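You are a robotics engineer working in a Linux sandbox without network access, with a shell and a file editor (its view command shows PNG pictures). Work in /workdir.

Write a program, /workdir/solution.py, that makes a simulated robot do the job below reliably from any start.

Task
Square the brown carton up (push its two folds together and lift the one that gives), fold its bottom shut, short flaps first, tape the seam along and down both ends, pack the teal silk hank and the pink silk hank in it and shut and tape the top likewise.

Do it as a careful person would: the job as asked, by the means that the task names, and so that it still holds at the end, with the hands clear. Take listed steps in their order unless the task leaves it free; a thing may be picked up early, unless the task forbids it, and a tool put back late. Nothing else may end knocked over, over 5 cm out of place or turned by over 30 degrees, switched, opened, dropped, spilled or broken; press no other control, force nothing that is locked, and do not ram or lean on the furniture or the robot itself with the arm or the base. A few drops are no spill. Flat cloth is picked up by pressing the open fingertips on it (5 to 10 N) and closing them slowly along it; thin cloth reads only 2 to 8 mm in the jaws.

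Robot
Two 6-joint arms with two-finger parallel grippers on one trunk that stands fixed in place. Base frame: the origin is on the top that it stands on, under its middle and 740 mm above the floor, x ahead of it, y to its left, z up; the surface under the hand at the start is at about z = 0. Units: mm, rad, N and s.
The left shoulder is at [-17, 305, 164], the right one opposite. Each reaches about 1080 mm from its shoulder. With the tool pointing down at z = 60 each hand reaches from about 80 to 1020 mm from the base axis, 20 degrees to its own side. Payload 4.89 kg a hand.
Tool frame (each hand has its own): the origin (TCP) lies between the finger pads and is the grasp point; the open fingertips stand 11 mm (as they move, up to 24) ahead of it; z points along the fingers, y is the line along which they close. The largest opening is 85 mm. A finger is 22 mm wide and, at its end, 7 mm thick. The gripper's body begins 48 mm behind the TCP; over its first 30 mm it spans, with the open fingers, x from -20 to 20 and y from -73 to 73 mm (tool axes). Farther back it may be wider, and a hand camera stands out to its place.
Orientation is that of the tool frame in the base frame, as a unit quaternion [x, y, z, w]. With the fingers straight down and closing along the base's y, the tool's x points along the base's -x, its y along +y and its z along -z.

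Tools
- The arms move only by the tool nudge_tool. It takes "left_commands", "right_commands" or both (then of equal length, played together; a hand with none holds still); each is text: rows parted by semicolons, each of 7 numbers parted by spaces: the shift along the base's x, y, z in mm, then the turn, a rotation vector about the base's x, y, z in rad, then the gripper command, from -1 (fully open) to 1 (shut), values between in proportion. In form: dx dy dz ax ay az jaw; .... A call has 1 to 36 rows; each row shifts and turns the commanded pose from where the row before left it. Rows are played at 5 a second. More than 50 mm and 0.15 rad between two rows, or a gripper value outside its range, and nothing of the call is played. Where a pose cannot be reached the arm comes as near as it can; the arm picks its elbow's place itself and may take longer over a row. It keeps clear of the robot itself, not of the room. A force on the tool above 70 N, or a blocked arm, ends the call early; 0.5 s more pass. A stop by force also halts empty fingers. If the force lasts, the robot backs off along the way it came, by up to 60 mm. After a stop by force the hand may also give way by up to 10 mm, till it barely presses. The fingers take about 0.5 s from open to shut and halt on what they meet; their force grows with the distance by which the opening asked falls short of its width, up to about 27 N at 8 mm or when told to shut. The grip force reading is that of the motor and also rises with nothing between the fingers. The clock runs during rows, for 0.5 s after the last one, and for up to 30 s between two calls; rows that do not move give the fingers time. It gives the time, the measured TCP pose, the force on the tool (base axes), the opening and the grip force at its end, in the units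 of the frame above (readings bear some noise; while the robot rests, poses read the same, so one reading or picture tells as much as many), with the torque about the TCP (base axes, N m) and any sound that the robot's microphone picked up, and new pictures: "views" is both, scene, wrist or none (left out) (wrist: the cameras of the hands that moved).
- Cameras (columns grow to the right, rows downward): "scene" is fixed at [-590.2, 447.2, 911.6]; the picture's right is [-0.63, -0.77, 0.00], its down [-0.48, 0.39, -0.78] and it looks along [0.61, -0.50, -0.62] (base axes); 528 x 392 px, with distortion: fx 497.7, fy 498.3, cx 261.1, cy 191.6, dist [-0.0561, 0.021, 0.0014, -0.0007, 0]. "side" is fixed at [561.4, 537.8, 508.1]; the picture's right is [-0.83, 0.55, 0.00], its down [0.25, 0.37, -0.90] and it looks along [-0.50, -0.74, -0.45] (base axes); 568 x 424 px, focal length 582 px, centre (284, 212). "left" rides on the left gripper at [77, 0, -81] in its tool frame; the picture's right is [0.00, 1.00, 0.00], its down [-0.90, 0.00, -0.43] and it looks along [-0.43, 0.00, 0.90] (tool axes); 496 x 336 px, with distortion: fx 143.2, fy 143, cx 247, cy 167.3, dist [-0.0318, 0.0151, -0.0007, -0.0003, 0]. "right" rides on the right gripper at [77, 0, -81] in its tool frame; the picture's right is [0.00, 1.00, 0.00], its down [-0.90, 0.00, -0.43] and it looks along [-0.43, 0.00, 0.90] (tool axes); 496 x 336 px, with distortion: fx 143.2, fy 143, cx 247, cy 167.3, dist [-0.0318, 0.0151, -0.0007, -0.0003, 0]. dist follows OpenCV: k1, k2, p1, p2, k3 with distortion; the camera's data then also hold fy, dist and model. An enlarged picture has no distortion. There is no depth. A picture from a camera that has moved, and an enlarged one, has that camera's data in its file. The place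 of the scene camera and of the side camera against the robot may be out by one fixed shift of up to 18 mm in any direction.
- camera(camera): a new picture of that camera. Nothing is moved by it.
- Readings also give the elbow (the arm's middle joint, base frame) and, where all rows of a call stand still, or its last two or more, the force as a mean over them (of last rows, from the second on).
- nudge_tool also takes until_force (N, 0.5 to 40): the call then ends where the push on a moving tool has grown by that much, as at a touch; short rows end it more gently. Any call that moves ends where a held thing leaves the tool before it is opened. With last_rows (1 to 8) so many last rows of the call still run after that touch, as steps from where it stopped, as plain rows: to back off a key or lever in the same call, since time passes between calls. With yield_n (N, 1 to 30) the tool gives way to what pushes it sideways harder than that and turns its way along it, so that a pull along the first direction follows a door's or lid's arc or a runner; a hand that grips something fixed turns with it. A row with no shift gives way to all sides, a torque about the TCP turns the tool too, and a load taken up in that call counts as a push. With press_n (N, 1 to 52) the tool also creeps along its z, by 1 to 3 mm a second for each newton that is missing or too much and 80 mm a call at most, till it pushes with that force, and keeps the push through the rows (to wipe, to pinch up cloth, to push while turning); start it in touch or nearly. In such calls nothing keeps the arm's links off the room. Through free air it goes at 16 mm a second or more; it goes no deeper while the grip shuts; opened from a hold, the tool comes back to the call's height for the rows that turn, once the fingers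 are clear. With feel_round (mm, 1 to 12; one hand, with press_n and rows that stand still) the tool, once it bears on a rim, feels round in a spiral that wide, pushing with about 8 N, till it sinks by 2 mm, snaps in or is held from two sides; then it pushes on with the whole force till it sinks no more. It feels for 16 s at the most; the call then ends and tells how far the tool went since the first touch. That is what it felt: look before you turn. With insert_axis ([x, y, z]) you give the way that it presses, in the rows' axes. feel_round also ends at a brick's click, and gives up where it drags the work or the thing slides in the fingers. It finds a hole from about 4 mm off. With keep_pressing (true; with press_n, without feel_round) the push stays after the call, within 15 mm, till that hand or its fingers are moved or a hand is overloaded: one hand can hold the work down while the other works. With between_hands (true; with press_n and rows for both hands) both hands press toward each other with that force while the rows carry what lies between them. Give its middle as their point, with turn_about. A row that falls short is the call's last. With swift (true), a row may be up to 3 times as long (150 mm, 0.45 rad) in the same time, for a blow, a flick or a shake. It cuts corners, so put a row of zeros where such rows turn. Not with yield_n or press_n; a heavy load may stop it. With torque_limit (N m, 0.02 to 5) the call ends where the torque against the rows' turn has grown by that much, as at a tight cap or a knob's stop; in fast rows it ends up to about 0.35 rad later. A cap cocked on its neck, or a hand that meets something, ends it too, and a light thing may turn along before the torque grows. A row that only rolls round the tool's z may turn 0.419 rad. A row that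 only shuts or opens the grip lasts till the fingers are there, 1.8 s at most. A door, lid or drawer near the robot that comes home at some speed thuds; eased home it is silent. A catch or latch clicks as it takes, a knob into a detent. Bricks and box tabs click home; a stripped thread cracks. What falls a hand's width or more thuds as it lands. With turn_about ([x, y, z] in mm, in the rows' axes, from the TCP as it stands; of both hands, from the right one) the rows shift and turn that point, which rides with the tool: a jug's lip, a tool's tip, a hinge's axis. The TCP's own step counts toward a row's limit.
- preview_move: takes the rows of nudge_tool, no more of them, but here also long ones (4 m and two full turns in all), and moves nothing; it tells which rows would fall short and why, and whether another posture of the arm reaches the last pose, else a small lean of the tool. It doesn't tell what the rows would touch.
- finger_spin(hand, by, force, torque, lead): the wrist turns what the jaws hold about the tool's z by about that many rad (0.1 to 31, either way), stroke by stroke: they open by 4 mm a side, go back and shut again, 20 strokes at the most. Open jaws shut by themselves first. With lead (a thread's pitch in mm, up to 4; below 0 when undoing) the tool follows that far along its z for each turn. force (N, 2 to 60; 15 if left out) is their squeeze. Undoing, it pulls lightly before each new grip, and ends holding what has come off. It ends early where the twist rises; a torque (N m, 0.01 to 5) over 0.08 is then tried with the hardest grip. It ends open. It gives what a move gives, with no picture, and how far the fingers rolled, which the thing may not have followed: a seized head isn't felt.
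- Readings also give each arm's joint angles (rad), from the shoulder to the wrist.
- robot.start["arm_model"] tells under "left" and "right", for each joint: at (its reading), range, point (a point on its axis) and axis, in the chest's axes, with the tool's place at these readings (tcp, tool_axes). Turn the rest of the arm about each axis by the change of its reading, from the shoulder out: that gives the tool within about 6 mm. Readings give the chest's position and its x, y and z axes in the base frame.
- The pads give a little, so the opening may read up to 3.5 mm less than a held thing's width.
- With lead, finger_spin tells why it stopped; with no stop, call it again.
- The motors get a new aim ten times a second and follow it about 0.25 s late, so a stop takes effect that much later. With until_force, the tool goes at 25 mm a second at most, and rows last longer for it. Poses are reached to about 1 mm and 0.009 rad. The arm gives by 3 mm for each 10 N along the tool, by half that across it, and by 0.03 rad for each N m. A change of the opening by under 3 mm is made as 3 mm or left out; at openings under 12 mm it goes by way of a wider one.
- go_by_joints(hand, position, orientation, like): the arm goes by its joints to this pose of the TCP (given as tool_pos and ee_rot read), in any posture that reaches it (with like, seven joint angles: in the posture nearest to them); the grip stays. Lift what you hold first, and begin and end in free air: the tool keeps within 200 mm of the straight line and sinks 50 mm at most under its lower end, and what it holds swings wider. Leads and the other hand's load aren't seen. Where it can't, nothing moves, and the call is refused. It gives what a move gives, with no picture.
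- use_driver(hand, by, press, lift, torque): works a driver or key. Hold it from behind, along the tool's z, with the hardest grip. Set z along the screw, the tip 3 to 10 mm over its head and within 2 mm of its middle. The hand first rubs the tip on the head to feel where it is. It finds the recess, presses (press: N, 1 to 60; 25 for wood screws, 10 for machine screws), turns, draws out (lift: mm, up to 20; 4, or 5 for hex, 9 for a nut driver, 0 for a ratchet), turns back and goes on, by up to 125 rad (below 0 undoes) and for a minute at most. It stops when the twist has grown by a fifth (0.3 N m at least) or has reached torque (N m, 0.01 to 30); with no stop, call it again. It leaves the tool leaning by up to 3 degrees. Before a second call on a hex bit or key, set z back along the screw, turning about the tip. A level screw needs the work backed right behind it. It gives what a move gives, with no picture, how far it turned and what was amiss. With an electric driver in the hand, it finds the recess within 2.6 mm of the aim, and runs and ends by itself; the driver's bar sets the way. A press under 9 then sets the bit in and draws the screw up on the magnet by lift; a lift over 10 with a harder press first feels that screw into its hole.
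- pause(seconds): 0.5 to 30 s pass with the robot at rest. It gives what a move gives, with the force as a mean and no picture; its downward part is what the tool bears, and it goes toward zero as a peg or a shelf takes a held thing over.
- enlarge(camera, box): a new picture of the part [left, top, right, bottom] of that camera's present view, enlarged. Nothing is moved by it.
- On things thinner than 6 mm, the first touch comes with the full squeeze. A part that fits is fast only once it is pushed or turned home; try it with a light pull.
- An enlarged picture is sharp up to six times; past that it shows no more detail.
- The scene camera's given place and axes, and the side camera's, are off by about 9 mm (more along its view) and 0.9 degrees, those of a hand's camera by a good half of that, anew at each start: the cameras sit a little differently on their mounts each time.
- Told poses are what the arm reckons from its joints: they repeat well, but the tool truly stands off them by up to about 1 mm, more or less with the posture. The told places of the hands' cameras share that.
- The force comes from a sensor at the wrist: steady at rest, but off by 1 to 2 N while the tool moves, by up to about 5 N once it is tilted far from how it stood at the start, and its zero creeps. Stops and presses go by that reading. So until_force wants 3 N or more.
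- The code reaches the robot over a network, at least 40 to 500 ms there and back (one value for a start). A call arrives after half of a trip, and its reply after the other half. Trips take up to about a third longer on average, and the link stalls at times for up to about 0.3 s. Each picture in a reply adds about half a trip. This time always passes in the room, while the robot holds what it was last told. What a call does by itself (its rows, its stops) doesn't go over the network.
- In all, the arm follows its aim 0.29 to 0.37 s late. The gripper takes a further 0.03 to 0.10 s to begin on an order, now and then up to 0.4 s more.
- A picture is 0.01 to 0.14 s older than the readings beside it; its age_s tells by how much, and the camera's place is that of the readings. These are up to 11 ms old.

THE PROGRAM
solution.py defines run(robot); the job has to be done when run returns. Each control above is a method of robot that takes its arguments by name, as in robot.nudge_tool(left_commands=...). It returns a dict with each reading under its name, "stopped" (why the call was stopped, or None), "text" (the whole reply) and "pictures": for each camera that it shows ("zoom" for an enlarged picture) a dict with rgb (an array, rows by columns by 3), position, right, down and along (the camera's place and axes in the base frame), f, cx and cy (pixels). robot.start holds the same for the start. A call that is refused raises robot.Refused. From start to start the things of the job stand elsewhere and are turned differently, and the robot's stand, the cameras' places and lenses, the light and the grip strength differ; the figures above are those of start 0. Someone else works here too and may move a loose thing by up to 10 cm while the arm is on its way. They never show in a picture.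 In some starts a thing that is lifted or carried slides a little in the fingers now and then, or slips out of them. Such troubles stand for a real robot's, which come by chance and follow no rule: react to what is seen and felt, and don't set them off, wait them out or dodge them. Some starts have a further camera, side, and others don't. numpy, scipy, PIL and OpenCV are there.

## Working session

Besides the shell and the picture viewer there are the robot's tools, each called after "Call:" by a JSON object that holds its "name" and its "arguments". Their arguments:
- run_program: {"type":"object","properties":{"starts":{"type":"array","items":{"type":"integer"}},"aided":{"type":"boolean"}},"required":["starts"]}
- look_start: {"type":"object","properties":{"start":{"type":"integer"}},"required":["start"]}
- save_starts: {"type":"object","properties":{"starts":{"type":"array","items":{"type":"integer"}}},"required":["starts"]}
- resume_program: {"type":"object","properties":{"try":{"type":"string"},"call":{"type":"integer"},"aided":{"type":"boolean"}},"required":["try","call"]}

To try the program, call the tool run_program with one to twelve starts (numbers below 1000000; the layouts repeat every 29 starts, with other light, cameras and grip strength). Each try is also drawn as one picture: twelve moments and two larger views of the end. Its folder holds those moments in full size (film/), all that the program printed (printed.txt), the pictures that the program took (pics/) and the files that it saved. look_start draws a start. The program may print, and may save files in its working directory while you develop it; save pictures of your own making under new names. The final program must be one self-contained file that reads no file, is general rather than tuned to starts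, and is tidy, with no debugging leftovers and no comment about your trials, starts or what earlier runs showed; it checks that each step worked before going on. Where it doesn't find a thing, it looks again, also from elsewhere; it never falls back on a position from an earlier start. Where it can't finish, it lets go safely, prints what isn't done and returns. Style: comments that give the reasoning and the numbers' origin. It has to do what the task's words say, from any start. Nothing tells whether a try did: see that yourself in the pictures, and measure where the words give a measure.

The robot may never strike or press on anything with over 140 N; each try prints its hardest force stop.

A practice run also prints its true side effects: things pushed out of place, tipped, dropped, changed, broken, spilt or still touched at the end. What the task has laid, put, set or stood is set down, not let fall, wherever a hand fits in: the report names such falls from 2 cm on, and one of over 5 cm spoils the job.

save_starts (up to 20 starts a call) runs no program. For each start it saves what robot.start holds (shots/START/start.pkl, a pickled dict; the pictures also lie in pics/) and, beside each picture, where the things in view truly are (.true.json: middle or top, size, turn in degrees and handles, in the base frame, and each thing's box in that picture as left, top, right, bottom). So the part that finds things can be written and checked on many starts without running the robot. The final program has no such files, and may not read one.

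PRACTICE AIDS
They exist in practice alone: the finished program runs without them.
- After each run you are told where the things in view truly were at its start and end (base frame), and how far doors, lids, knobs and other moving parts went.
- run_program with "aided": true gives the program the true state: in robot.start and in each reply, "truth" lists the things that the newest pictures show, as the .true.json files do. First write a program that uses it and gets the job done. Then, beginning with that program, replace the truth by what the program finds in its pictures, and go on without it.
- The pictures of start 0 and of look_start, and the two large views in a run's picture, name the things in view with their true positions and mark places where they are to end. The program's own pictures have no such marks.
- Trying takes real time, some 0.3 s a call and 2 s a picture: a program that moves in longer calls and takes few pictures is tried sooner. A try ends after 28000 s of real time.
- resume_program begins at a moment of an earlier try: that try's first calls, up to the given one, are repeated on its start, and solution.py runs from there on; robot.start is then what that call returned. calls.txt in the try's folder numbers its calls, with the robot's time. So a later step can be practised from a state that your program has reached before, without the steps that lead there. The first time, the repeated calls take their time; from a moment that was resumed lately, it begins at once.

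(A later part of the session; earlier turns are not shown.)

Call:
{"name": "run_program", "arguments": {"starts": [1001,1002,1003,1004,1005,1006,1007,1008,1009,1010]}}

```text
start 1001: the program ran to its end; ended at 1052 s after 412 calls; force stops 0; side effects: none; picture: runs/080_start1001/film.png
truly, at the start (base frame, mm): brown carton middle [157.0, -165.0, 2.0], turned -90.0 degrees; teal silk hank middle [259.0, 170.0, 27.0], turned -43.0 degrees; brown carton inside top [117.0, -165.0, 79.0], turned -90.0 degrees; pink silk hank middle [200.0, 107.0, 27.0], turned -43.0 degrees; carton leaflet middle [503.0, -250.0, 133.0], turned -84.0 degrees; brown carton back top flap middle [240.0, -315.0, 11.0], turned to 0.0 degrees (shut 90.0, open 0.0); brown carton front top flap middle [241.0, -165.0, 2.0], turned to 0.0 degrees (shut 90.0, open 0.0); brown carton back wall middle [157.0, -315.0, 11.0], turned to 178.0 degrees (shut 90.0, open 0.0); brown carton left top flap middle [237.0, -130.0, 8.0], turned to 0.0 degrees (shut 90.0, open 0.0)
truly, at the end (base frame, mm): brown carton middle [202.0, -196.0, 47.0], turned -180.0 degrees; teal silk hank middle [232.0, -115.0, 28.0], turned -89.0 degrees; brown carton inside top [201.0, -119.0, 8.0], turned -180.0 degrees; pink silk hank middle [173.0, -120.0, 27.0], turned 91.0 degrees; carton leaflet middle [508.0, -252.0, 133.0], turned -85.0 degrees; blue towel middle [291.0, 369.0, 21.0], its own corners [[232.0, 279.0, 9.0], [267.0, 335.0, 1.0], [323.0, 449.0, 1.0], [224.0, 341.0, 1.0]], 18% lying open; order board middle [230.0, 138.0, 3.0], turned -133.0 degrees
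truly, parts that move: brown carton back top flap turns from 90 (shut) to 0 (open) degrees: 0 at the start, -64.2 to 90.3 on the way, 90.3 at the end; brown carton front top flap turns from 90 (shut) to 0 (open) degrees: 0 at the start, -69.9 to 90.3 on the way, 90.3 at the end; brown carton back wall turns from 90 (shut) to 0 (open) degrees: 178 at the start, 45.1 to 178 on the way, 90.3 at the end; brown carton left top flap turns from 90 (shut) to 0 (open) degrees: 0 at the start, 0 to 160.7 on the way, 90 at the end; brown carton left wall turns from 90 (shut) to 0 (open) degrees: 2 at the start, 2 to 134.9 on the way, 89.7 at the end; brown carton left bottom flap turns from 90 (shut) to 0 (open) degrees: 0 at the start, 0 to 159.6 on the way, 89.7 at the end; brown carton front bottom flap turns from 90 (shut) to 0 (open) degrees: 0 at the start, 0 to 90.3 on the way, 90 at the end; brown carton back bottom flap turns from 90 (shut) to 0 (open) degrees: 0 at the start, 0 to 90.3 on the way, 90 at the end

start 1002: the program ran to its end; ended at 817 s after 367 calls; force stops 0; side effects: none; picture: runs/080_start1002/film.png
truly, at the start (base frame, mm): brown carton middle [133.0, -177.0, 2.0], turned -93.0 degrees; teal silk hank middle [248.0, 129.0, 27.0], turned -75.0 degrees; brown carton inside top [94.0, -175.0, 79.0], turned -93.0 degrees; pink silk hank middle [165.0, 106.0, 27.0], turned -75.0 degrees; carton leaflet middle [454.0, -209.0, 133.0], turned -96.0 degrees; red tape gun middle [219.0, -596.0, 29.0], turned 11.0 degrees; brown carton back top flap middle [210.0, -330.0, 11.0], turned to 0.0 degrees (shut 90.0, open 0.0)
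truly, at the end (base frame, mm): brown carton middle [211.0, -204.0, 47.0], turned 180.0 degrees; teal silk hank middle [242.0, -126.0, 28.0], turned -90.0 degrees; brown carton inside top [211.0, -128.0, 8.0], turned 180.0 degrees; pink silk hank middle [181.0, -125.0, 28.0], turned -90.0 degrees; carton leaflet middle [459.0, -214.0, 133.0], turned -96.0 degrees; blue towel middle [291.0, 369.0, 22.0], its own corners [[232.0, 279.0, 9.0], [267.0, 335.0, 1.0], [323.0, 449.0, 1.0], [224.0, 341.0, 1.0]], 18% lying open; brown carton left top flap middle [285.0, -128.0, 89.0], turned to 90.0 degrees (shut 90.0, open 0.0); order board middle [206.0, 118.0, 3.0], turned -165.0 degrees
truly, parts that move: brown carton back top flap turns from 90 (shut) to 0 (open) degrees: 0 at the start, -68.4 to 90.3 on the way, 90.3 at the end; brown carton back wall turns from 90 (shut) to 0 (open) degrees: 178 at the start, 45.1 to 178 on the way, 90.3 at the end; brown carton front top flap turns from 90 (shut) to 0 (open) degrees: 0 at the start, -70.3 to 90.3 on the way, 90.3 at the end; brown carton left top flap turns from 90 (shut) to 0 (open) degrees: 0 at the start, 0 to 159.6 on the way, 90 at the end; brown carton back bottom flap turns from 90 (shut) to 0 (open) degrees: 0 at the start, 0 to 90.3 on the way, 90 at the end; brown carton left wall turns from 90 (shut) to 0 (open) degrees: 2 at the start, 2 to 134.9 on the way, 89.7 at the end; brown carton front bottom flap turns from 90 (shut) to 0 (open) degrees: 0 at the start, 0 to 90.3 on the way, 90 at the end; brown carton left bottom flap turns from 90 (shut) to 0 (open) degrees: 0 at the start, 0 to 154.9 on the way, 89.7 at the end

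start 1003: the program ran to its end; ended at 1084 s after 486 calls; force stops 0; side effects: none; picture: runs/080_start1003/film.png
truly, at the start (base frame, mm): brown carton middle [116.0, -170.0, 2.0], turned -111.0 degrees; teal silk hank middle [244.0, 153.0, 27.0], turned -73.0 degrees; brown carton inside top [79.0, -156.0, 79.0], turned -111.0 degrees; pink silk hank middle [162.0, 128.0, 27.0], turned -73.0 degrees; carton leaflet middle [490.0, -206.0, 133.0], turned -86.0 degrees; red tape gun middle [228.0, -606.0, 29.0], turned 2.0 degrees
truly, at the end (base frame, mm): brown carton middle [224.0, -195.0, 47.0], turned 179.0 degrees; teal silk hank middle [251.0, -115.0, 27.0], turned -89.0 degrees; brown carton inside top [226.0, -119.0, 8.0], turned 179.0 degrees; pink silk hank middle [193.0, -116.0, 28.0], turned 91.0 degrees; carton leaflet middle [494.0, -208.0, 133.0], turned -87.0 degrees; blue towel middle [291.0, 369.0, 21.0], its own corners [[232.0, 279.0, 9.0], [267.0, 335.0, 1.0], [323.0, 449.0, 1.0], [223.0, 341.0, 1.0]], 18% lying open; brown carton left top flap middle [297.0, -121.0, 89.0], turned to 90.0 degrees (shut 90.0, open 0.0); order board middle [203.0, 140.0, 3.0], turned -163.0 degrees
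truly, parts that move: brown carton back top flap turns from 90 (shut) to 0 (open) degrees: 0 at the start, -64.6 to 90.3 on the way, 90.3 at the end; brown carton front top flap turns from 90 (shut) to 0 (open) degrees: 0 at the start, -69.9 to 90.3 on the way, 90.3 at the end; brown carton left top flap turns from 90 (shut) to 0 (open) degrees: 0 at the start, 0 to 160.5 on the way, 90 at the end; brown carton back wall turns from 90 (shut) to 0 (open) degrees: 178 at the start, 45.2 to 178 on the way, 92.1 at the end; brown carton left wall turns from 90 (shut) to 0 (open) degrees: 2 at the start, 2 to 134.8 on the way, 87.9 at the end; brown carton left bottom flap turns from 90 (shut) to 0 (open) degrees: 0 at the start, 0 to 162.5 on the way, 89.7 at the end; brown carton front bottom flap turns from 90 (shut) to 0 (open) degrees: 0 at the start, 0 to 90.3 on the way, 90 at the end; brown carton back bottom flap turns from 90 (shut) to 0 (open) degrees: 0 at the start, 0 to 90.3 on the way, 90 at the end

start 1004: the program ran to its end; ended at 1126 s after 532 calls; force stops 0; side effects: none; picture: runs/080_start1004/film.png
truly, at the start (base frame, mm): brown carton middle [150.0, -186.0, 2.0], turned -70.0 degrees; teal silk hank middle [228.0, 84.0, 27.0], turned 3.0 degrees; brown carton inside top [113.0, -200.0, 79.0], turned -70.0 degrees; pink silk hank middle [232.0, -2.0, 27.0], turned 3.0 degrees; carton leaflet middle [475.0, -203.0, 133.0], turned -83.0 degrees; red tape gun middle [178.0, -561.0, 29.0], turned 7.0 degrees; brown carton left top flap middle [213.0, -126.0, 8.0], turned to 0.0 degrees (shut 90.0, open 0.0); order board middle [230.0, 41.0, 3.0], turned -87.0 degrees; brown carton front top flap middle [229.0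, -158.0, 2.0], turned to 0.0 degrees (shut 90.0, open 0.0); brown carton right top flap middle [288.0, -333.0, 4.0], turned to -0.0 degrees (shut 90.0, open 0.0); brown carton right wall middle [213.0, -360.0, 4.0], turned to 2.0 degrees (shut 90.0, open 0.0); brown carton back top flap middle [280.0, -298.0, 11.0], turned to 0.0 degrees (shut 90.0, open 0.0); brown carton back wall middle [201.0, -327.0, 11.0], turned to 178.0 degrees (shut 90.0, open 0.0); brown carton right bottom flap middle [138.0, -388.0, 4.0], turned to -0.0 degrees (shut 90.0, open 0.0); brown carton left wall middle [138.0, -153.0, 8.0], turned to 2.0 degrees (shut 90.0, open 0.0); brown carton back bottom flap middle [122.0, -356.0, 11.0], turned to 0.0 degrees (shut 90.0, open 0.0)
truly, at the end (base frame, mm): brown carton middle [226.0, -226.0, 47.0], turned -179.0 degrees; teal silk hank middle [253.0, -147.0, 27.0], turned 92.0 degrees; brown carton inside top [225.0, -150.0, 8.0], turned -179.0 degrees; pink silk hank middle [193.0, -148.0, 28.0], turned 92.0 degrees; carton leaflet middle [481.0, -221.0, 133.0], turned -84.0 degrees; blue towel middle [291.0, 369.0, 21.0], its own corners [[232.0, 279.0, 9.0], [267.0, 335.0, 1.0], [323.0, 449.0, 1.0], [224.0, 343.0, 1.0]], 18% lying open; brown carton left top flap middle [297.0, -149.0, 89.0], turned to 90.0 degrees (shut 90.0, open 0.0); brown carton left wall middle [335.0, -148.0, 47.0], turned to 88.6 degrees (shut 90.0, open 0.0); brown carton front top flap middle [226.0, -188.0, 93.0], turned to 90.3 degrees (shut 90.0, open 0.0)
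truly, parts that move: brown carton left top flap turns from 90 (shut) to 0 (open) degrees: 0 at the start, 0 to 157.7 on the way, 90 at the end; brown carton front top flap turns from 90 (shut) to 0 (open) degrees: 0 at the start, -70.3 to 90.3 on the way, 90.3 at the end; brown carton right top flap turns from 90 (shut) to 0 (open) degrees: -0 at the start, -0 to 161.5 on the way, 90 at the end; brown carton right wall turns from 90 (shut) to 0 (open) degrees: 2 at the start, 2 to 135 on the way, 88.6 at the end; brown carton back top flap turns from 90 (shut) to 0 (open) degrees: 0 at the start, -65.8 to 90.3 on the way, 90.3 at the end; brown carton back wall turns from 90 (shut) to 0 (open) degrees: 178 at the start, 45 to 178 on the way, 91.4 at the end; brown carton right bottom flap turns from 90 (shut) to 0 (open) degrees: -0 at the start, -0 to 162.1 on the way, 89.7 at the end; brown carton left wall turns from 90 (shut) to 0 (open) degrees: 2 at the start, 2 to 135 on the way, 88.6 at the end

start 1005: the program ran to its end; ended at 808 s after 368 calls; force stops 0; side effects: none; picture: runs/080_start1005/film.png
truly, at the start (base frame, mm): brown carton middle [167.0, -210.0, 2.0], turned -123.0 degrees; teal silk hank middle [252.0, 123.0, 27.0], turned -61.0 degrees; brown carton inside top [134.0, -189.0, 79.0], turned -123.0 degrees; pink silk hank middle [176.0, 82.0, 27.0], turned -61.0 degrees; carton leaflet middle [488.0, -194.0, 133.0], turned -88.0 degrees; order board middle [214.0, 102.0, 3.0], turned -151.0 degrees; brown carton left top flap middle [254.0, -223.0, 8.0], turned to 0.0 degrees (shut 90.0, open 0.0); brown carton left wall middle [186.0, -180.0, 8.0], turned to 2.0 degrees (shut 90.0, open 0.0); brown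 carton front top flap middle [238.0, -255.0, 2.0], turned to 0.0 degrees (shut 90.0, open 0.0)
truly, at the end (base frame, mm): brown carton middle [235.0, -218.0, 47.0], turned 180.0 degrees; teal silk hank middle [264.0, -143.0, 27.0], turned -90.0 degrees; brown carton inside top [235.0, -142.0, 8.0], turned 180.0 degrees; pink silk hank middle [205.0, -140.0, 28.0], turned 90.0 degrees; carton leaflet middle [491.0, -196.0, 133.0], turned -89.0 degrees; blue towel middle [291.0, 369.0, 21.0], its own corners [[232.0, 279.0, 9.0], [267.0, 335.0, 1.0], [324.0, 449.0, 1.0], [223.0, 344.0, 1.0]], 18% lying open; brown carton left top flap middle [308.0, -142.0, 89.0], turned to 90.0 degrees (shut 90.0, open 0.0); brown carton left wall middle [346.0, -142.0, 47.0], turned to 89.5 degrees (shut 90.0, open 0.0); brown carton front top flap middle [235.0, -180.0, 93.0], turned to 90.3 degrees (shut 90.0, open 0.0); order board middle [214.0, 102.0, 3.0], turned -151.0 degrees
truly, parts that move: brown carton left top flap turns from 90 (shut) to 0 (open) degrees: 0 at the start, 0 to 159 on the way, 90 at the end; brown carton left wall turns from 90 (shut) to 0 (open) degrees: 2 at the start, 2 to 134.9 on the way, 89.5 at the end; brown carton front top flap turns from 90 (shut) to 0 (open) degrees: 0 at the start, -67.3 to 90.3 on the way, 90.3 at the end; brown carton back top flap turns from 90 (shut) to 0 (open) degrees: 0 at the start, -70.3 to 90.3 on the way, 90.3 at the end; brown carton back wall turns from 90 (shut) to 0 (open) degrees: 178 at the start, 45.1 to 178 on the way, 90.5 at the end; brown carton left bottom flap turns from 90 (shut) to 0 (open) degrees: 0 at the start, 0 to 159.7 on the way, 89.7 at the end; brown carton front bottom flap turns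 from 90 (shut) to 0 (open) degrees: 0 at the start, 0 to 90.3 on the way, 90 at the end; brown carton back bottom flap turns from 90 (shut) to 0 (open) degrees: 0 at the start, 0 to 90.3 on the way, 90 at the end

start 1006: the program ran to its end; ended at 788 s after 381 calls; force stops 0; side effects: none; picture: runs/080_start1006/film.png
truly, at the start (base frame, mm): brown carton middle [138.0, -182.0, 2.0], turned -83.0 degrees; teal silk hank middle [231.0, 94.0, 27.0], turned -125.0 degrees; brown carton inside top [98.0, -187.0, 79.0], turned -83.0 degrees; pink silk hank middle [160.0, 144.0, 27.0], turned -125.0 degrees; carton leaflet middle [501.0, -244.0, 133.0], turned -108.0 degrees; red tape gun middle [202.0, -604.0, 29.0], turned -6.0 degrees; brown carton back top flap middle [238.0, -322.0, 11.0], turned to 0.0 degrees (shut 90.0, open 0.0); brown carton left top flap middle [213.0, -138.0, 8.0], turned to 0.0 degrees (shut 90.0, open 0.0); brown carton front top flap middle [221.0, -173.0, 2.0], turned to 0.0 degrees (shut 90.0, open 0.0); order board middle [196.0, 119.0, 3.0], turned 145.0 degrees; brown carton back wall middle [155.0, -331.0, 11.0], turned to 178.0 degrees (shut 90.0, open 0.0)
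truly, at the end (base frame, mm): brown carton middle [261.0, -220.0, 47.0], turned 179.0 degrees; teal silk hank middle [289.0, -145.0, 27.0], turned -90.0 degrees; brown carton inside top [262.0, -143.0, 8.0], turned 179.0 degrees; pink silk hank middle [233.0, -142.0, 27.0], turned 90.0 degrees; carton leaflet middle [502.0, -246.0, 133.0], turned -107.0 degrees; blue towel middle [291.0, 369.0, 21.0], its own corners [[232.0, 279.0, 9.0], [267.0, 335.0, 1.0], [325.0, 450.0, 1.0], [223.0, 344.0, 1.0]], 18% lying open; brown carton left top flap middle [334.0, -144.0, 89.0], turned to 90.0 degrees (shut 90.0, open 0.0); brown carton front top flap middle [261.0, -182.0, 93.0], turned to 90.3 degrees (shut 90.0, open 0.0); brown carton left wall middle [373.0, -144.0, 47.0], turned to 89.4 degrees (shut 90.0, open 0.0); order board middle [196.0, 119.0, 3.0], turned 145.0 degrees
truly, parts that move: brown carton back top flap turns from 90 (shut) to 0 (open) degrees: 0 at the start, -64.2 to 90.3 on the way, 90.3 at the end; brown carton left top flap turns from 90 (shut) to 0 (open) degrees: 0 at the start, 0 to 156.9 on the way, 90 at the end; brown carton front top flap turns from 90 (shut) to 0 (open) degrees: 0 at the start, -68.8 to 90.3 on the way, 90.3 at the end; brown carton back wall turns from 90 (shut) to 0 (open) degrees: 178 at the start, 45.1 to 178 on the way, 90.6 at the end; brown carton back bottom flap turns from 90 (shut) to 0 (open) degrees: 0 at the start, 0 to 90.3 on the way, 90 at the end; brown carton left wall turns from 90 (shut) to 0 (open) degrees: 2 at the start, 2 to 134.9 on the way, 89.4 at the end; brown carton front bottom flap turns from 90 (shut) to 0 (open) degrees: 0 at the start, 0 to 90.3 on the way, 90 at the end; brown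 carton left bottom flap turns from 90 (shut) to 0 (open) degrees: 0 at the start, 0 to 159.9 on the way, 89.7 at the end

start 1007: the program ran to its end; ended at 783 s after 368 calls; force stops 0; side effects: none; picture: runs/080_start1007/film.png
truly, at the start (base frame, mm): brown carton middle [189.0, -143.0, 2.0], turned -83.0 degrees; teal silk hank middle [179.0, 101.0, 27.0], turned 107.0 degrees; brown carton inside top [149.0, -147.0, 79.0], turned -83.0 degrees; pink silk hank middle [262.0, 126.0, 27.0], turned 107.0 degrees; carton leaflet middle [463.0, -268.0, 133.0], turned -80.0 degrees; order board middle [221.0, 114.0, 3.0], turned 17.0 degrees; blue towel middle [290.0, 366.0, 26.0], its own corners [[234.0, 280.0, 9.0], [267.0, 335.0, 1.0], [325.0, 450.0, 1.0], [230.0, 330.0, 14.0]], 16% lying open; brown carton back top flap middle [289.0, -282.0, 11.0], turned to 0.0 degrees (shut 90.0, open 0.0); brown carton left top flap middle [264.0, -98.0, 8.0], turned to 0.0 degrees (shut 90.0, open 0.0)
truly, at the end (base frame, mm): brown carton middle [203.0, -216.0, 47.0], turned 179.0 degrees; teal silk hank middle [235.0, -137.0, 28.0], turned 90.0 degrees; brown carton inside top [204.0, -139.0, 8.0], turned 179.0 degrees; pink silk hank middle [174.0, -136.0, 27.0], turned 90.0 degrees; carton leaflet middle [465.0, -268.0, 133.0], turned -80.0 degrees; blue towel middle [291.0, 369.0, 21.0], its own corners [[232.0, 279.0, 9.0], [267.0, 335.0, 1.0], [324.0, 449.0, 1.0], [224.0, 342.0, 1.0]], 18% lying open; brown carton left top flap middle [277.0, -140.0, 89.0], turned to 90.0 degrees (shut 90.0, open 0.0); order board middle [220.0, 114.0, 3.0], turned 17.0 degrees; brown carton left wall middle [315.0, -140.0, 47.0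], turned to 89.3 degrees (shut 90.0, open 0.0)
truly, parts that move: brown carton back top flap turns from 90 (shut) to 0 (open) degrees: 0 at the start, -68.1 to 90.3 on the way, 90.3 at the end; brown carton left top flap turns from 90 (shut) to 0 (open) degrees: 0 at the start, 0 to 155.5 on the way, 90 at the end; brown carton back wall turns from 90 (shut) to 0 (open) degrees: 178 at the start, 45.1 to 178 on the way, 90.7 at the end; brown carton back bottom flap turns from 90 (shut) to 0 (open) degrees: 0 at the start, 0 to 90.3 on the way, 90 at the end; brown carton front top flap turns from 90 (shut) to 0 (open) degrees: 0 at the start, -69.9 to 90.3 on the way, 90.3 at the end; brown carton left wall turns from 90 (shut) to 0 (open) degrees: 2 at the start, 2 to 134.9 on the way, 89.3 at the end; brown carton front bottom flap turns from 90 (shut) to 0 (open) degrees: 0 at the start, 0 to 90.3 on the way, 90 at the end; brown carton left bottom flap turns from 90 (shut) to 0 (open) degrees: 0 at the start, 0 to 159.6 on the way, 89.7 at the end

start 1008: the program ran to its end; ended at 192 s after 83 calls; force stops 0; side effects: none; picture: runs/080_start1008/film.png
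truly, at the start (base frame, mm): brown carton middle [172.0, -151.0, 2.0], turned -84.0 degrees; teal silk hank middle [165.0, 100.0, 27.0], turned 119.0 degrees; brown carton inside top [132.0, -156.0, 79.0], turned -84.0 degrees; pink silk hank middle [240.0, 141.0, 27.0], turned 119.0 degrees; carton leaflet middle [501.0, -192.0, 133.0], turned -91.0 degrees; blue towel middle [290.0, 366.0, 26.0], its own corners [[234.0, 280.0, 9.0], [267.0, 335.0, 1.0], [325.0, 450.0, 1.0], [230.0, 330.0, 14.0]], 16% lying open; order board middle [202.0, 121.0, 3.0], turned 29.0 degrees
truly, at the end (base frame, mm): brown carton middle [172.0, -151.0, 2.0], turned -84.0 degrees; teal silk hank middle [165.0, 100.0, 27.0], turned 119.0 degrees; brown carton inside top [132.0, -156.0, 79.0], turned -84.0 degrees; pink silk hank middle [240.0, 141.0, 27.0], turned 119.0 degrees; blue towel middle [290.0, 366.0, 26.0], its own corners [[234.0, 280.0, 9.0], [267.0, 335.0, 1.0], [325.0, 450.0, 1.0], [230.0, 330.0, 14.0]], 16% lying open; carton leaflet middle [622.0, 326.0, 133.0], turned -90.0 degrees; brown carton back top flap middle [271.0, -291.0, 11.0], turned to 0.0 degrees (shut 90.0, open 0.0); order board middle [202.0, 121.0, 3.0], turned 29.0 degrees
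truly, parts that move: brown carton back top flap turns from 90 (shut) to 0 (open) degrees: 0 at the start, 0 to 0 on the way, 0 at the end; brown carton back wall turns from 90 (shut) to 0 (open) degrees: 178 at the start, 178 to 178 on the way, 178 at the end; brown carton back bottom flap turns from 90 (shut) to 0 (open) degrees: 0 at the start, 0 to 0 on the way, 0 at the end; brown carton front top flap turns from 90 (shut) to 0 (open) degrees: 0 at the start, 0 to 0 on the way, 0 at the end; brown carton left top flap turns from 90 (shut) to 0 (open) degrees: 0 at the start, 0 to 0 on the way, 0 at the end; brown carton left wall turns from 90 (shut) to 0 (open) degrees: 2 at the start, 2 to 2 on the way, 2 at the end; brown carton front bottom flap turns from 90 (shut) to 0 (open) degrees: 0 at the start, 0 to 0 on the way, 0 at the end; brown carton left bottom flap turns from 90 (shut) to 0 (open) degrees: 0 at the start, 0 to 0 on the way, 0 at the end
Could not square the carton up: an arm fell short of its aim. Not done: square the carton up, fold the bottom shut, tape the bottom, turn the carton over, pack the hanks, fold the top shut, tape the top
Not done: put the leaflet back, as the unfinished carton is in its way.

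start 1009: the program ran to its end; ended at 882 s after 380 calls; force stops 0; side effects: none; picture: runs/080_start1009/film.png
truly, at the start (base frame, mm): teal silk hank middle [192.0, 159.0, 27.0], turned 33.0 degrees; brown carton inside top [66.0, -208.0, 79.0], turned -91.0 degrees; pink silk hank middle [238.0, 86.0, 27.0], turned 33.0 degrees; carton leaflet middle [459.0, -255.0, 133.0], turned -84.0 degrees; red tape gun middle [200.0, -591.0, 29.0], turned -3.0 degrees
truly, at the end (base frame, mm): brown carton middle [201.0, -197.0, 47.0], turned 180.0 degrees; teal silk hank middle [229.0, -116.0, 27.0], turned 91.0 degrees; brown carton inside top [201.0, -120.0, 8.0], turned 180.0 degrees; pink silk hank middle [170.0, -116.0, 28.0], turned 91.0 degrees; carton leaflet middle [462.0, -257.0, 133.0], turned -84.0 degrees; blue towel middle [291.0, 369.0, 21.0], its own corners [[232.0, 279.0, 9.0], [267.0, 335.0, 1.0], [324.0, 449.0, 1.0], [224.0, 342.0, 1.0]], 18% lying open; order board middle [215.0, 122.0, 3.0], turned -57.0 degrees
truly, parts that move: brown carton back top flap turns from 90 (shut) to 0 (open) degrees: 0 at the start, -64 to 90.3 on the way, 90.3 at the end; brown carton back wall turns from 90 (shut) to 0 (open) degrees: 178 at the start, 45.2 to 178 on the way, 90.8 at the end; brown carton front top flap turns from 90 (shut) to 0 (open) degrees: 0 at the start, -69.1 to 90.3 on the way, 90.3 at the end; brown carton left top flap turns from 90 (shut) to 0 (open) degrees: 0 at the start, 0 to 156.3 on the way, 90 at the end; brown carton right bottom flap turns from 90 (shut) to 0 (open) degrees: -0 at the start, -0 to 158.5 on the way, 89.7 at the end; brown carton left wall turns from 90 (shut) to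 0 (open) degrees: 2 at the start, 2 to 134.8 on the way, 89.2 at the end; brown carton left bottom flap turns from 90 (shut) to 0 (open) degrees: 0 at the start, 0 to 161.3 on the way, 89.7 at the end; brown carton front bottom flap turns from 90 (shut) to 0 (open) degrees: 0 at the start, 0 to 90.3 on the way, 90 at the end

start 1010: the program ran to its end; ended at 898 s after 368 calls; force stops 0; side effects: none; picture: runs/080_start1010/film.png
truly, at the start (base frame, mm): brown carton middle [187.0, -170.0, 2.0], turned -81.0 degrees; teal silk hank middle [233.0, 33.0, 27.0], turned -173.0 degrees; brown carton inside top [148.0, -176.0, 79.0], turned -81.0 degrees; pink silk hank middle [223.0, 119.0, 27.0], turned -173.0 degrees; carton leaflet middle [458.0, -186.0, 133.0], turned -90.0 degrees; brown carton right top flap middle [296.0, -340.0, 4.0], turned to -0.0 degrees (shut 90.0, open 0.0); brown carton back top flap middle [294.0, -304.0, 11.0], turned to 0.0 degrees (shut 90.0, open 0.0); brown carton right wall middle [217.0, -353.0, 4.0], turned to 2.0 degrees (shut 90.0, open 0.0); brown carton back wall middle [212.0, -318.0, 11.0], turned to 178.0 degrees (shut 90.0, open 0.0)
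truly, at the end (base frame, mm): brown carton middle [224.0, -217.0, 47.0], turned 180.0 degrees; teal silk hank middle [254.0, -140.0, 27.0], turned -89.0 degrees; brown carton inside top [224.0, -140.0, 8.0], turned 180.0 degrees; pink silk hank middle [193.0, -140.0, 28.0], turned -90.0 degrees; carton leaflet middle [464.0, -190.0, 133.0], turned -91.0 degrees; blue towel middle [291.0, 369.0, 21.0], its own corners [[232.0, 279.0, 9.0], [267.0, 335.0, 1.0], [324.0, 449.0, 1.0], [223.0, 344.0, 1.0]], 18% lying open; brown carton left top flap middle [297.0, -141.0, 89.0], turned to 90.0 degrees (shut 90.0, open 0.0); brown carton left wall middle [335.0, -140.0, 47.0], turned to 89.2 degrees (shut 90.0, open 0.0); brown carton front top flap middle [224.0, -179.0, 93.0], turned to 90.3 degrees (shut 90.0, open 0.0)
truly, parts that move: brown carton right top flap turns from 90 (shut) to 0 (open) degrees: -0 at the start, -0 to 161.2 on the way, 90 at the end; brown carton back top flap turns from 90 (shut) to 0 (open) degrees: 0 at the start, -70.6 to 90.3 on the way, 90.3 at the end; brown carton right wall turns from 90 (shut) to 0 (open) degrees: 2 at the start, 2 to 134.8 on the way, 89.2 at the end; brown carton back wall turns from 90 (shut) to 0 (open) degrees: 178 at the start, 45.2 to 178 on the way, 90.8 at the end; brown carton back bottom flap turns from 90 (shut) to 0 (open) degrees: 0 at the start, 0 to 90.3 on the way, 90 at the end; brown carton front top flap turns from 90 (shut) to 0 (open) degrees: 0 at the start, -67.3 to 90.3 on the way, 90.3 at the end; brown carton left top flap turns from 90 (shut) to 0 (open) degrees: 0 at the start, 0 to 159.2 on the way, 90 at the end; brown carton left wall turns from 90 (shut) to 0 (open) degrees: 2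 at the start, 2 to 134.8 on the way, 89.2 at the end
```

```bash
cd /workdir/src && ls -la && wc -l p*.py && cat mk fin show
```

```text
total 200
drwxr-xr-x  2 agent agent  4096 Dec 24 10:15 .
drwxr-xr-x 10 agent agent  4096 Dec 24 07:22 ..
-rw-r--r--  1 agent agent  1377 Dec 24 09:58 cast.py
-rw-r--r--  1 agent agent  5416 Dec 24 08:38 dev.py
-rw-r--r--  1 agent agent  4839 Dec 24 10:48 dev2.py
-rwxr-xr-x  1 agent agent   117 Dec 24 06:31 dr
-rwxr-xr-x  1 agent agent   235 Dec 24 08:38 drall
-rw-r--r--  1 agent agent  2752 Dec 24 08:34 drop.py
-rw-r--r--  1 agent agent  1919 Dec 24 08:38 dry.py
-rw-r--r--  1 agent agent     0 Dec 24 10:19 e.py
-rw-r--r--  1 agent agent   361 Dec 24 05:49 ed.py
-rw-r--r--  1 agent agent   422 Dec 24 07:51 fg.py
-rwxr-xr-x  1 agent agent   140 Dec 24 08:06 fin
-rw-r--r--  1 agent agent  1246 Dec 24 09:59 hist.py
-rw-r--r--  1 agent agent  1029 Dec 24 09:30 hp.py
-rwxr-xr-x  1 agent agent   254 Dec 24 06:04 mk
-rw-r--r--  1 agent agent  4114 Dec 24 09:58 off.py
-rw-r--r--  1 agent agent   340 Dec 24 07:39 offs.py
-rw-r--r--  1 agent agent 15420 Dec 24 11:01 p1_base.py
-rw-r--r--  1 agent agent  5202 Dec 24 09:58 p2_cam.py
-rw-r--r--  1 agent agent 24404 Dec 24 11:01 p3_see.py
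-rw-r--r--  1 agent agent 12830 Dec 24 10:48 p4_cell.py
-rw-r--r--  1 agent agent 35986 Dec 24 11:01 p5_job.py
-rw-r--r--  1 agent agent  1257 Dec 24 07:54 plan.py
-rw-r--r--  1 agent agent  1112 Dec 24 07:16 replay.py
-rwxr-xr-x  1 agent agent   247 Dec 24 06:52 show
-rw-r--r--  1 agent agent   797 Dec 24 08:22 sv.py
-rw-r--r--  1 agent agent   694 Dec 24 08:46 vw.py
  381 p1_base.py
  103 p2_cam.py
  485 p3_see.py
  246 p4_cell.py
  684 p5_job.py
   18 plan.py
 1917 total
#!/bin/bash
# ./mk [run state]
cd /workdir/src; cat p?_*.py dev.py dev2.py > ../solution.py
[ -n "$1" ] && echo "STATE=$(cat $(ls -d ../runs/$1* | head -1)/state_$2.txt)" >> ../solution.py
cat e.py >> ../solution.py; python3 -m py_compile ../solution.py
#!/bin/bash
cd /workdir/src; cat p?_*.py | grep -v "print('  " > ../solution.py; python3 -m py_compile ../solution.py; wc -l ../solution.py
#!/bin/bash
cd /workdir; n=${1:-$(ls runs | sort -V | tail -1 | cut -c1-3)}
for d in runs/$n*; do echo "== $d"; grep -v '^ *$' $d/printed.txt | cut -c1-${W:-170} | sed -z -E 's/\n([0-9]+:[a-z<])/ \1/g; s/([0-9]+):[a-z_<>]+#/\1#/g'; done; date +%T
```

```bash
cd /workdir/src && cat p1_base.py
```

```text
"""Makes up a flat carton, tapes its bottom, packs two silk hanks and tapes the top.

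Units are mm, N and degrees, in the robot's base frame. Sizes of things were measured on the
things themselves; where they lie is always taken from the hand cameras.
"""
import re
from collections import namedtuple
from contextlib import contextmanager, suppress
from itertools import product

import cv2
import numpy as np
from scipy.ndimage import map_coordinates
from scipy.optimize import least_squares, minimize
from scipy.spatial import ConvexHull
from scipy.spatial.transform import Rotation

# ----------------------------------------------------------------------------------------------
# Geometry
# ----------------------------------------------------------------------------------------------

X, Y, Z = np.eye(3)
HANDS = ("left", "right")


class Trouble(Exception):
    """A step did not work."""


class Dropped(Trouble):
    """What a hand carried has slipped out of it."""


class Pose(namedtuple("Pose", "p R w")):
    """A hand's TCP, its axes (as columns) and its opening."""

    def by(self, shift):
        return Pose(self.p + shift, self.R, self.w)

    def at_height(self, z):
        return Pose(level(self.p) + z * Z, self.R, self.w)

    def open(self, w):
        return Pose(self.p, self.R, w)


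class Place(namedtuple("Place", "c yaw")):
    """A spot on the table and a heading."""

    @property
    def axes(self):
        return heading(self.yaw)

    def toward(self, other, k):
        return Place(self.c + k * (other.c - self.c), self.yaw + k * wrap(other.yaw - self.yaw))

    def near(self, other, distance, degrees):
        return norm(self.c - other.c) < distance and abs(wrap(self.yaw - other.yaw)) < degrees


def vec(*values):
    return np.array(values, float)


def norm(v):
    return float(np.linalg.norm(v))


def unit(v):
    return np.asarray(v, float) / norm(v)


def level(p):
    """The point of the table under p."""
    return vec(p[0], p[1], 0)


def sin(degrees):
    return np.sin(np.radians(degrees))


def cos(degrees):
    return np.cos(np.radians(degrees))


def wrap(degrees, period=360):
    return (degrees + period / 2) % period - period / 2


def turn(axis, degrees):
    return Rotation.from_rotvec(unit(axis) * np.radians(degrees)).as_matrix()


def turn_between(before, after):
    """The rotation vector (rad) that takes one set of axes to the other."""
    return Rotation.from_matrix(after @ before.T).as_rotvec()


def heading(yaw):
    """The level direction at this yaw, and the one to its left."""
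    return vec(cos(yaw), sin(yaw), 0), vec(-sin(yaw), cos(yaw), 0)


def frame(z, x):
    """Tool axes with the fingers along z and the camera's side as near to x as can be."""
    z = unit(z)
    x = unit(x - (x @ z) * z)
    return np.column_stack([x, np.cross(z, x), z])


def leaning(toward, degrees, camera_side):
    """Tool axes with the fingers pointing down and by so many degrees toward a level direction."""
    return frame(-Z * cos(degrees) + toward * sin(degrees), camera_side)


def tip_length(w):
    """How far the fingertips stand ahead of the TCP: 23 shut, 10 open, on a circle's arc between."""
    return 10 + 13 * np.sqrt(max(0.0, 1 - (w / 88) ** 2))


def tip_drop(R, w):
    """How far the lowest corner of the fingertips (22 x 7 each) lies under the TCP."""
    return max(-(R @ vec(x, y, tip_length(w) + 1))[2] for x in (-11, 11) for y in (-w / 2 - 7, w / 2 + 7))


# ----------------------------------------------------------------------------------------------
# The arms
# ----------------------------------------------------------------------------------------------

# Link lengths, joint ranges and the right arm's foot are those of robot.start["arm_model"];
# the left arm is its mirror image.
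FOOT = vec(60, -420, 164)
MIRROR = np.diag([1.0, -1.0, 1.0])
JOINT_MIN = vec(-2.967, -1.658, 0.035, -1.152, -2.967, -3.054)
JOINT_MAX = vec(2.967, 1.955, 2.862, 4.765, 2.967, 3.054)
FLANGE = np.array([[-1.0, 0, 0], [0, 0, 1], [0, 1, 0]])


def about(axis, angle):
    """A turn by angle (rad) about the x, y or z axis (0, 1, 2)."""
    i, j = (axis + 1) % 3, (axis + 2) % 3
    R = np.eye(3)
    R[i, i] = R[j, j] = np.cos(angle)
    R[j, i], R[i, j] = np.sin(angle), -np.sin(angle)
    return R


def forward(hand, q):
    """The corners of an arm's skeleton from its foot to the TCP, and the tool's axes."""
    swing = about(2, q[0])
    upper = swing @ about(1, q[1])
    fore = upper @ about(1, q[2])
    wrist = fore @ about(1, -q[3])
    R = wrist @ about(0, -q[4]) @ about(1, q[5]) @ FLANGE
    side = swing[:, 1]
    points = np.cumsum([FOOT, 138 * side, 425 * upper[:, 2], -131 * side, 392 * fore[:, 2], 127 * side,
                        100 * wrist[:, 0], 242 * R[:, 2]], axis=0)
    return (points @ MIRROR, MIRROR @ R @ MIRROR) if hand == "left" else (points, R)


def inverse(hand, pose):
    """The joint angles for a pose in the posture that the arms start in, or None if there are none."""
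    p, R = (MIRROR @ pose.p, MIRROR @ pose.R @ MIRROR) if hand == "left" else pose[:2]
    wrist = p - 242 * R[:, 2] - FOOT
    out = np.hypot(wrist[0], wrist[1])
    if out < 135:
        return None
    q1 = wrap(np.arctan2(wrist[1], wrist[0]) - np.arcsin(134 / out), 2 * np.pi)
    rest = about(2, -q1) @ R @ FLANGE.T
    pitch = np.arctan2(-rest[0, 1], -rest[2, 1])
    reach = about(2, -q1) @ wrist - 100 * about(1, pitch)[:, 0]
    bend = (reach[0] ** 2 + reach[2] ** 2 - 425 ** 2 - 392 ** 2) / (2 * 425 * 392)
    if abs(bend) > 1:
        return None
    q3 = np.arccos(bend)
    q2 = np.arctan2(reach[0], reach[2]) - np.arctan2(392 * np.sin(q3), 425 + 392 * bend)
    q = vec(q1, q2, q3, (q2 + q3 - pitch + 1.33) % (2 * np.pi) - 1.33,
            np.arccos(np.clip(rest[1, 1], -1, 1)), np.arctan2(-rest[1, 0], rest[1, 2]))
    return q if joint_room(q) > 0.02 else None


def joint_room(q):
    return min((q - JOINT_MIN).min(), (JOINT_MAX - q).min())


def arm_rods(hand, q, w):
    """The arm as rods with round ends, rows of (end, end, radius): foot, shoulder, upper arm,
    elbow, forearm, three for the wrist and gripper, the camera, and two for each finger."""
    (foot, shoulder, elbow, fore, w0, w1, w2, tcp), R = forward(hand, q)
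    side, x, y, z = unit(shoulder - foot), *R.T
    rods = [(foot - 130 * Z, foot + 30 * Z, 66), (foot, shoulder + 20 * side, 62), (shoulder, elbow, 50),
            (elbow + 20 * side, fore, 60), (fore, w0, 42), (w0 - 15 * side, w1, 42),
            (w1 - 20 * unit(w2 - w1), w2, 42), (w2 - 20 * z, tcp - 105 * z, 40),
            (tcp + 40 * x - 105 * z, tcp + 85 * x - 97 * z, 22)]
    for s in (-y, y):
        rods += [(tcp + s * (w / 2 + 12) - 32 * z, tcp + 45 * s - 70 * z, 19),
                 (tcp + s * (w / 2 + 4) + (tip_length(w) - 8) * z, tcp + s * (w / 2 + 6) - 20 * z, 9)]
    return np.array([np.r_[a, b, r] for a, b, r in rods])


def rod_points(rods, count=21):
    along = np.linspace(0, 1, count)[None, :, None]
    points = rods[:, None, :3] * (1 - along) + rods[:, None, 3:6] * along
    return points.reshape(-1, 3), np.repeat(rods[:, 6], count)


def rod_gap(rods, others):
    """The least distance between two sets of rods."""
    points, radii = rod_points(rods)
    span = others[:, 3:6] - others[:, :3]
    offset = points[:, None] - others[:, :3]
    along = np.clip((offset * span).sum(2) / ((span * span).sum(1) + 1e-9), 0, 1)
    return (np.linalg.norm(offset - along[..., None] * span, axis=2) - others[:, 6] - radii[:, None]).min()


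def faces_of(parts):
    return [ConvexHull(part).equations for part in parts]


def solid_gap(rods, solids):
    """The least distance between rods and convex solids, given by their faces; near an edge it reads too small."""
    points, radii = rod_points(rods)
    return min((((points @ faces[:, :3].T + faces[:, 3]).max(1) - radii).min() for faces in solids), default=np.inf)


# The fixed surroundings: the table's edges, the wall behind it, the post between the arms and the window sill.
TABLE_MIN, TABLE_MAX = vec(-60, -900), vec(740, 510)
FIXTURES = np.array([[0, 0, 0, 0, 0, 1200, 35.0], [715, -520, 25, 715, -900, 25, 32]])


def wall_gap(rods):
    return (TABLE_MAX[0] + 2 - rods[:, [0, 3]].max(1) - rods[:, 6]).min()


def room(hand, pose, obstacles=FIXTURES):
    """How much room (mm) an arm has in this pose: to the wall, the table, itself and the given
    rods. Nearness to a joint's end or to the stretched wrist counts as lack of room too."""
    q = inverse(hand, pose)
    if q is None:
        return -1000.0
    rods = arm_rods(hand, q, pose.w)
    return min(230 * joint_room(q), 170 * (q[4] - 0.26),
               wall_gap(rods), (rods[1:9][:, [2, 5]].min(1) - rods[1:9, 6]).min(),
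               rod_gap(rods[5:], rods[:3]), rod_gap(rods[7:], rods[4:5]), rod_gap(rods[2:], obstacles))


FAST = {"step": 48, "swing": 0.145}  # just under what nudge_tool allows in a row


class Arms:
    """Turns waypoints into rows for nudge_tool and keeps track of what the hands were told."""

    def __init__(self, robot):
        self.robot = robot
        self.reading = robot.pause(seconds=0.5)
        self.told = {hand: self.pose(hand) for hand in HANDS}
        self.rows = []
        self.least_opening = {}  # for a hand that carries something: below this, it is gone

    def pose(self, hand):
        return Pose(np.array(self.reading[hand + "_tool_pos"], float),
                    Rotation.from_quat(self.reading[hand + "_ee_rot"]).as_matrix(),
                    min(85.0, self.reading[hand + "_gripper_width"]))

    def force(self, hand):
        return np.array(self.reading[hand + "_wrist_force"], float)

    def rods(self, hand):
        q = np.delete(self.reading[hand + "_joint angles"], 2)  # the third reading is a dummy
        return arm_rods(hand, q, self.pose(hand).w)

    def queue(self, left=None, right=None, step=30.0, swing=0.12, rest=0, between=None):
        """Plans a way through the waypoints, both hands in step, by at most step (mm) and swing (rad)
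        a row, and a rest of so many rows. It is played with the next move, since every call costs time."""
        between = between or self.straight
        ways = {hand: [way] if isinstance(way, Pose) else list(way)
                for hand, way in zip(HANDS, (left, right)) if way is not None}
        last = dict(self.told)
        for row in self.rows:
            last.update(row)
        for k in range(max(map(len, ways.values()))):
            goal = {hand: way[min(k, len(way) - 1)] for hand, way in ways.items()}
            count = 1
            while True:
                part = [{hand: between(hand, last[hand], goal[hand], i / count) for hand in ways}
                        for i in range(count + 1)]
                excess = max(max(norm(b[hand].p - a[hand].p) / step, norm(turn_between(a[hand].R, b[hand].R)) / swing)
                             for a, b in zip(part, part[1:]) for hand in ways)
                if excess < 1.001:
                    break
                count = max(count + 1, int(count * excess))
            self.rows, last = self.rows + part[1:], goal
        self.rows += [last] * rest

    def move(self, left=None, right=None, step=30.0, swing=0.12, rest=0, **options):
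        """Goes straight through the waypoints. Returns False where until_force ended it."""
        self.queue(left, right, step, swing, rest)
        return self.play(**options)

    def travel(self, left=None, right=None):
        """Goes through free air by the joints, which never winds the wrist up to its stop."""
        self.queue(left, right, rest=2, between=self.by_joints, **FAST)
        moved = list(self.rows[-1])
        self.play()
        # A stop leaves the robot's aim about 1.5 mm off what it reads; at rest in the air they agree.
        self.adopt(moved)

    @staticmethod
    def straight(hand, a, b, k):
        R = Rotation.from_rotvec(k * turn_between(a.R, b.R)).as_matrix() @ a.R
        return Pose(a.p + k * (b.p - a.p), R, a.w + k * (b.w - a.w))

    @staticmethod
    def by_joints(hand, a, b, k):
        qa, qb = inverse(hand, a), inverse(hand, b)
        if qa is None or qb is None:
            raise Trouble(f"the {hand} hand cannot reach {np.round(b.p)}")
        points, R = forward(hand, qa + k * (qb - qa))
        return Pose(points[-1], R, a.w + k * (b.w - a.w))

    def adopt(self, hands):
        """Takes the measured pose as the one from which the next rows count."""
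        for hand in hands:
            self.told[hand] = self.pose(hand).open(self.told[hand].w)

    def play(self, **options):
        rows, self.rows = self.rows, []
        self.check_way(rows)
        while rows:
            part, rows, wanted = rows[:36], rows[36:], dict(self.told)
            commands = {hand + "_commands": "; ".join(self.row_text(hand, row) for row in part)
                        for hand in HANDS if any(hand in row for row in part)}
            try:
                self.reading = self.robot.nudge_tool(**commands, **options)
            except self.robot.Refused as refusal:
                raise Trouble(refusal) from None
            stop = self.reading["stopped"]
            short = {hand: norm(self.pose(hand).p - self.told[hand].p)
                     for hand in HANDS if f"{hand} hand out of reach" in self.reading["text"]}
            self.adopt(short)
            touched = bool(stop) and "as was asked" in stop
            if stop:
                self.adopt(part[0] if touched else HANDS)
            self.check_loads()
            if touched:
                return False
            if not stop and max(short.values(), default=0) > 15:
                raise Trouble("an arm fell short of its aim")
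            if stop and "held thing left" not in stop:
                raise Trouble(f"the robot stopped: {stop}")
            if stop:
                # Fingers that only pressed on something give this stop as they lift off. It
                # slackens both hands, so both are sent on to where they were meant to be.
                number = re.search(r"row (\d+)", stop)
                played = min(max(int(number.group(1)) - 1, 1), len(part)) if number else len(part)
                for row in part[:played]:
                    wanted.update(row)
                self.queue(**wanted)
                rows, self.rows = self.rows + part[played:] + rows, []
        return True

    def check_way(self, rows):
        """Refuses rows that are out of reach or lead into the wall; the robot only keeps clear of itself."""
        for hand in HANDS:
            limit = min(0, wall_gap(self.rods(hand)) - 3)
            for pose in (row[hand] for row in rows if hand in row):
                q = inverse(hand, pose)
                if q is None or wall_gap(arm_rods(hand, q, pose.w)) < limit:
                    raise Trouble(f"the {hand} hand cannot reach {np.round(pose.p)}")

    def row_text(self, hand, row):
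        last = self.told[hand]
        pose = self.told[hand] = row.get(hand, last)
        numbers = (*(pose.p - last.p), *turn_between(last.R, pose.R), np.clip(1 - pose.w / 42.5, -1, 1))
        return "%.3f %.3f %.3f %.5f %.5f %.5f %.4f" % numbers

    def check_loads(self):
        for hand, least in list(self.least_opening.items()):
            if self.pose(hand).w < least:
                del self.least_opening[hand]
                raise Dropped(f"the {hand} hand lost what it held")
```

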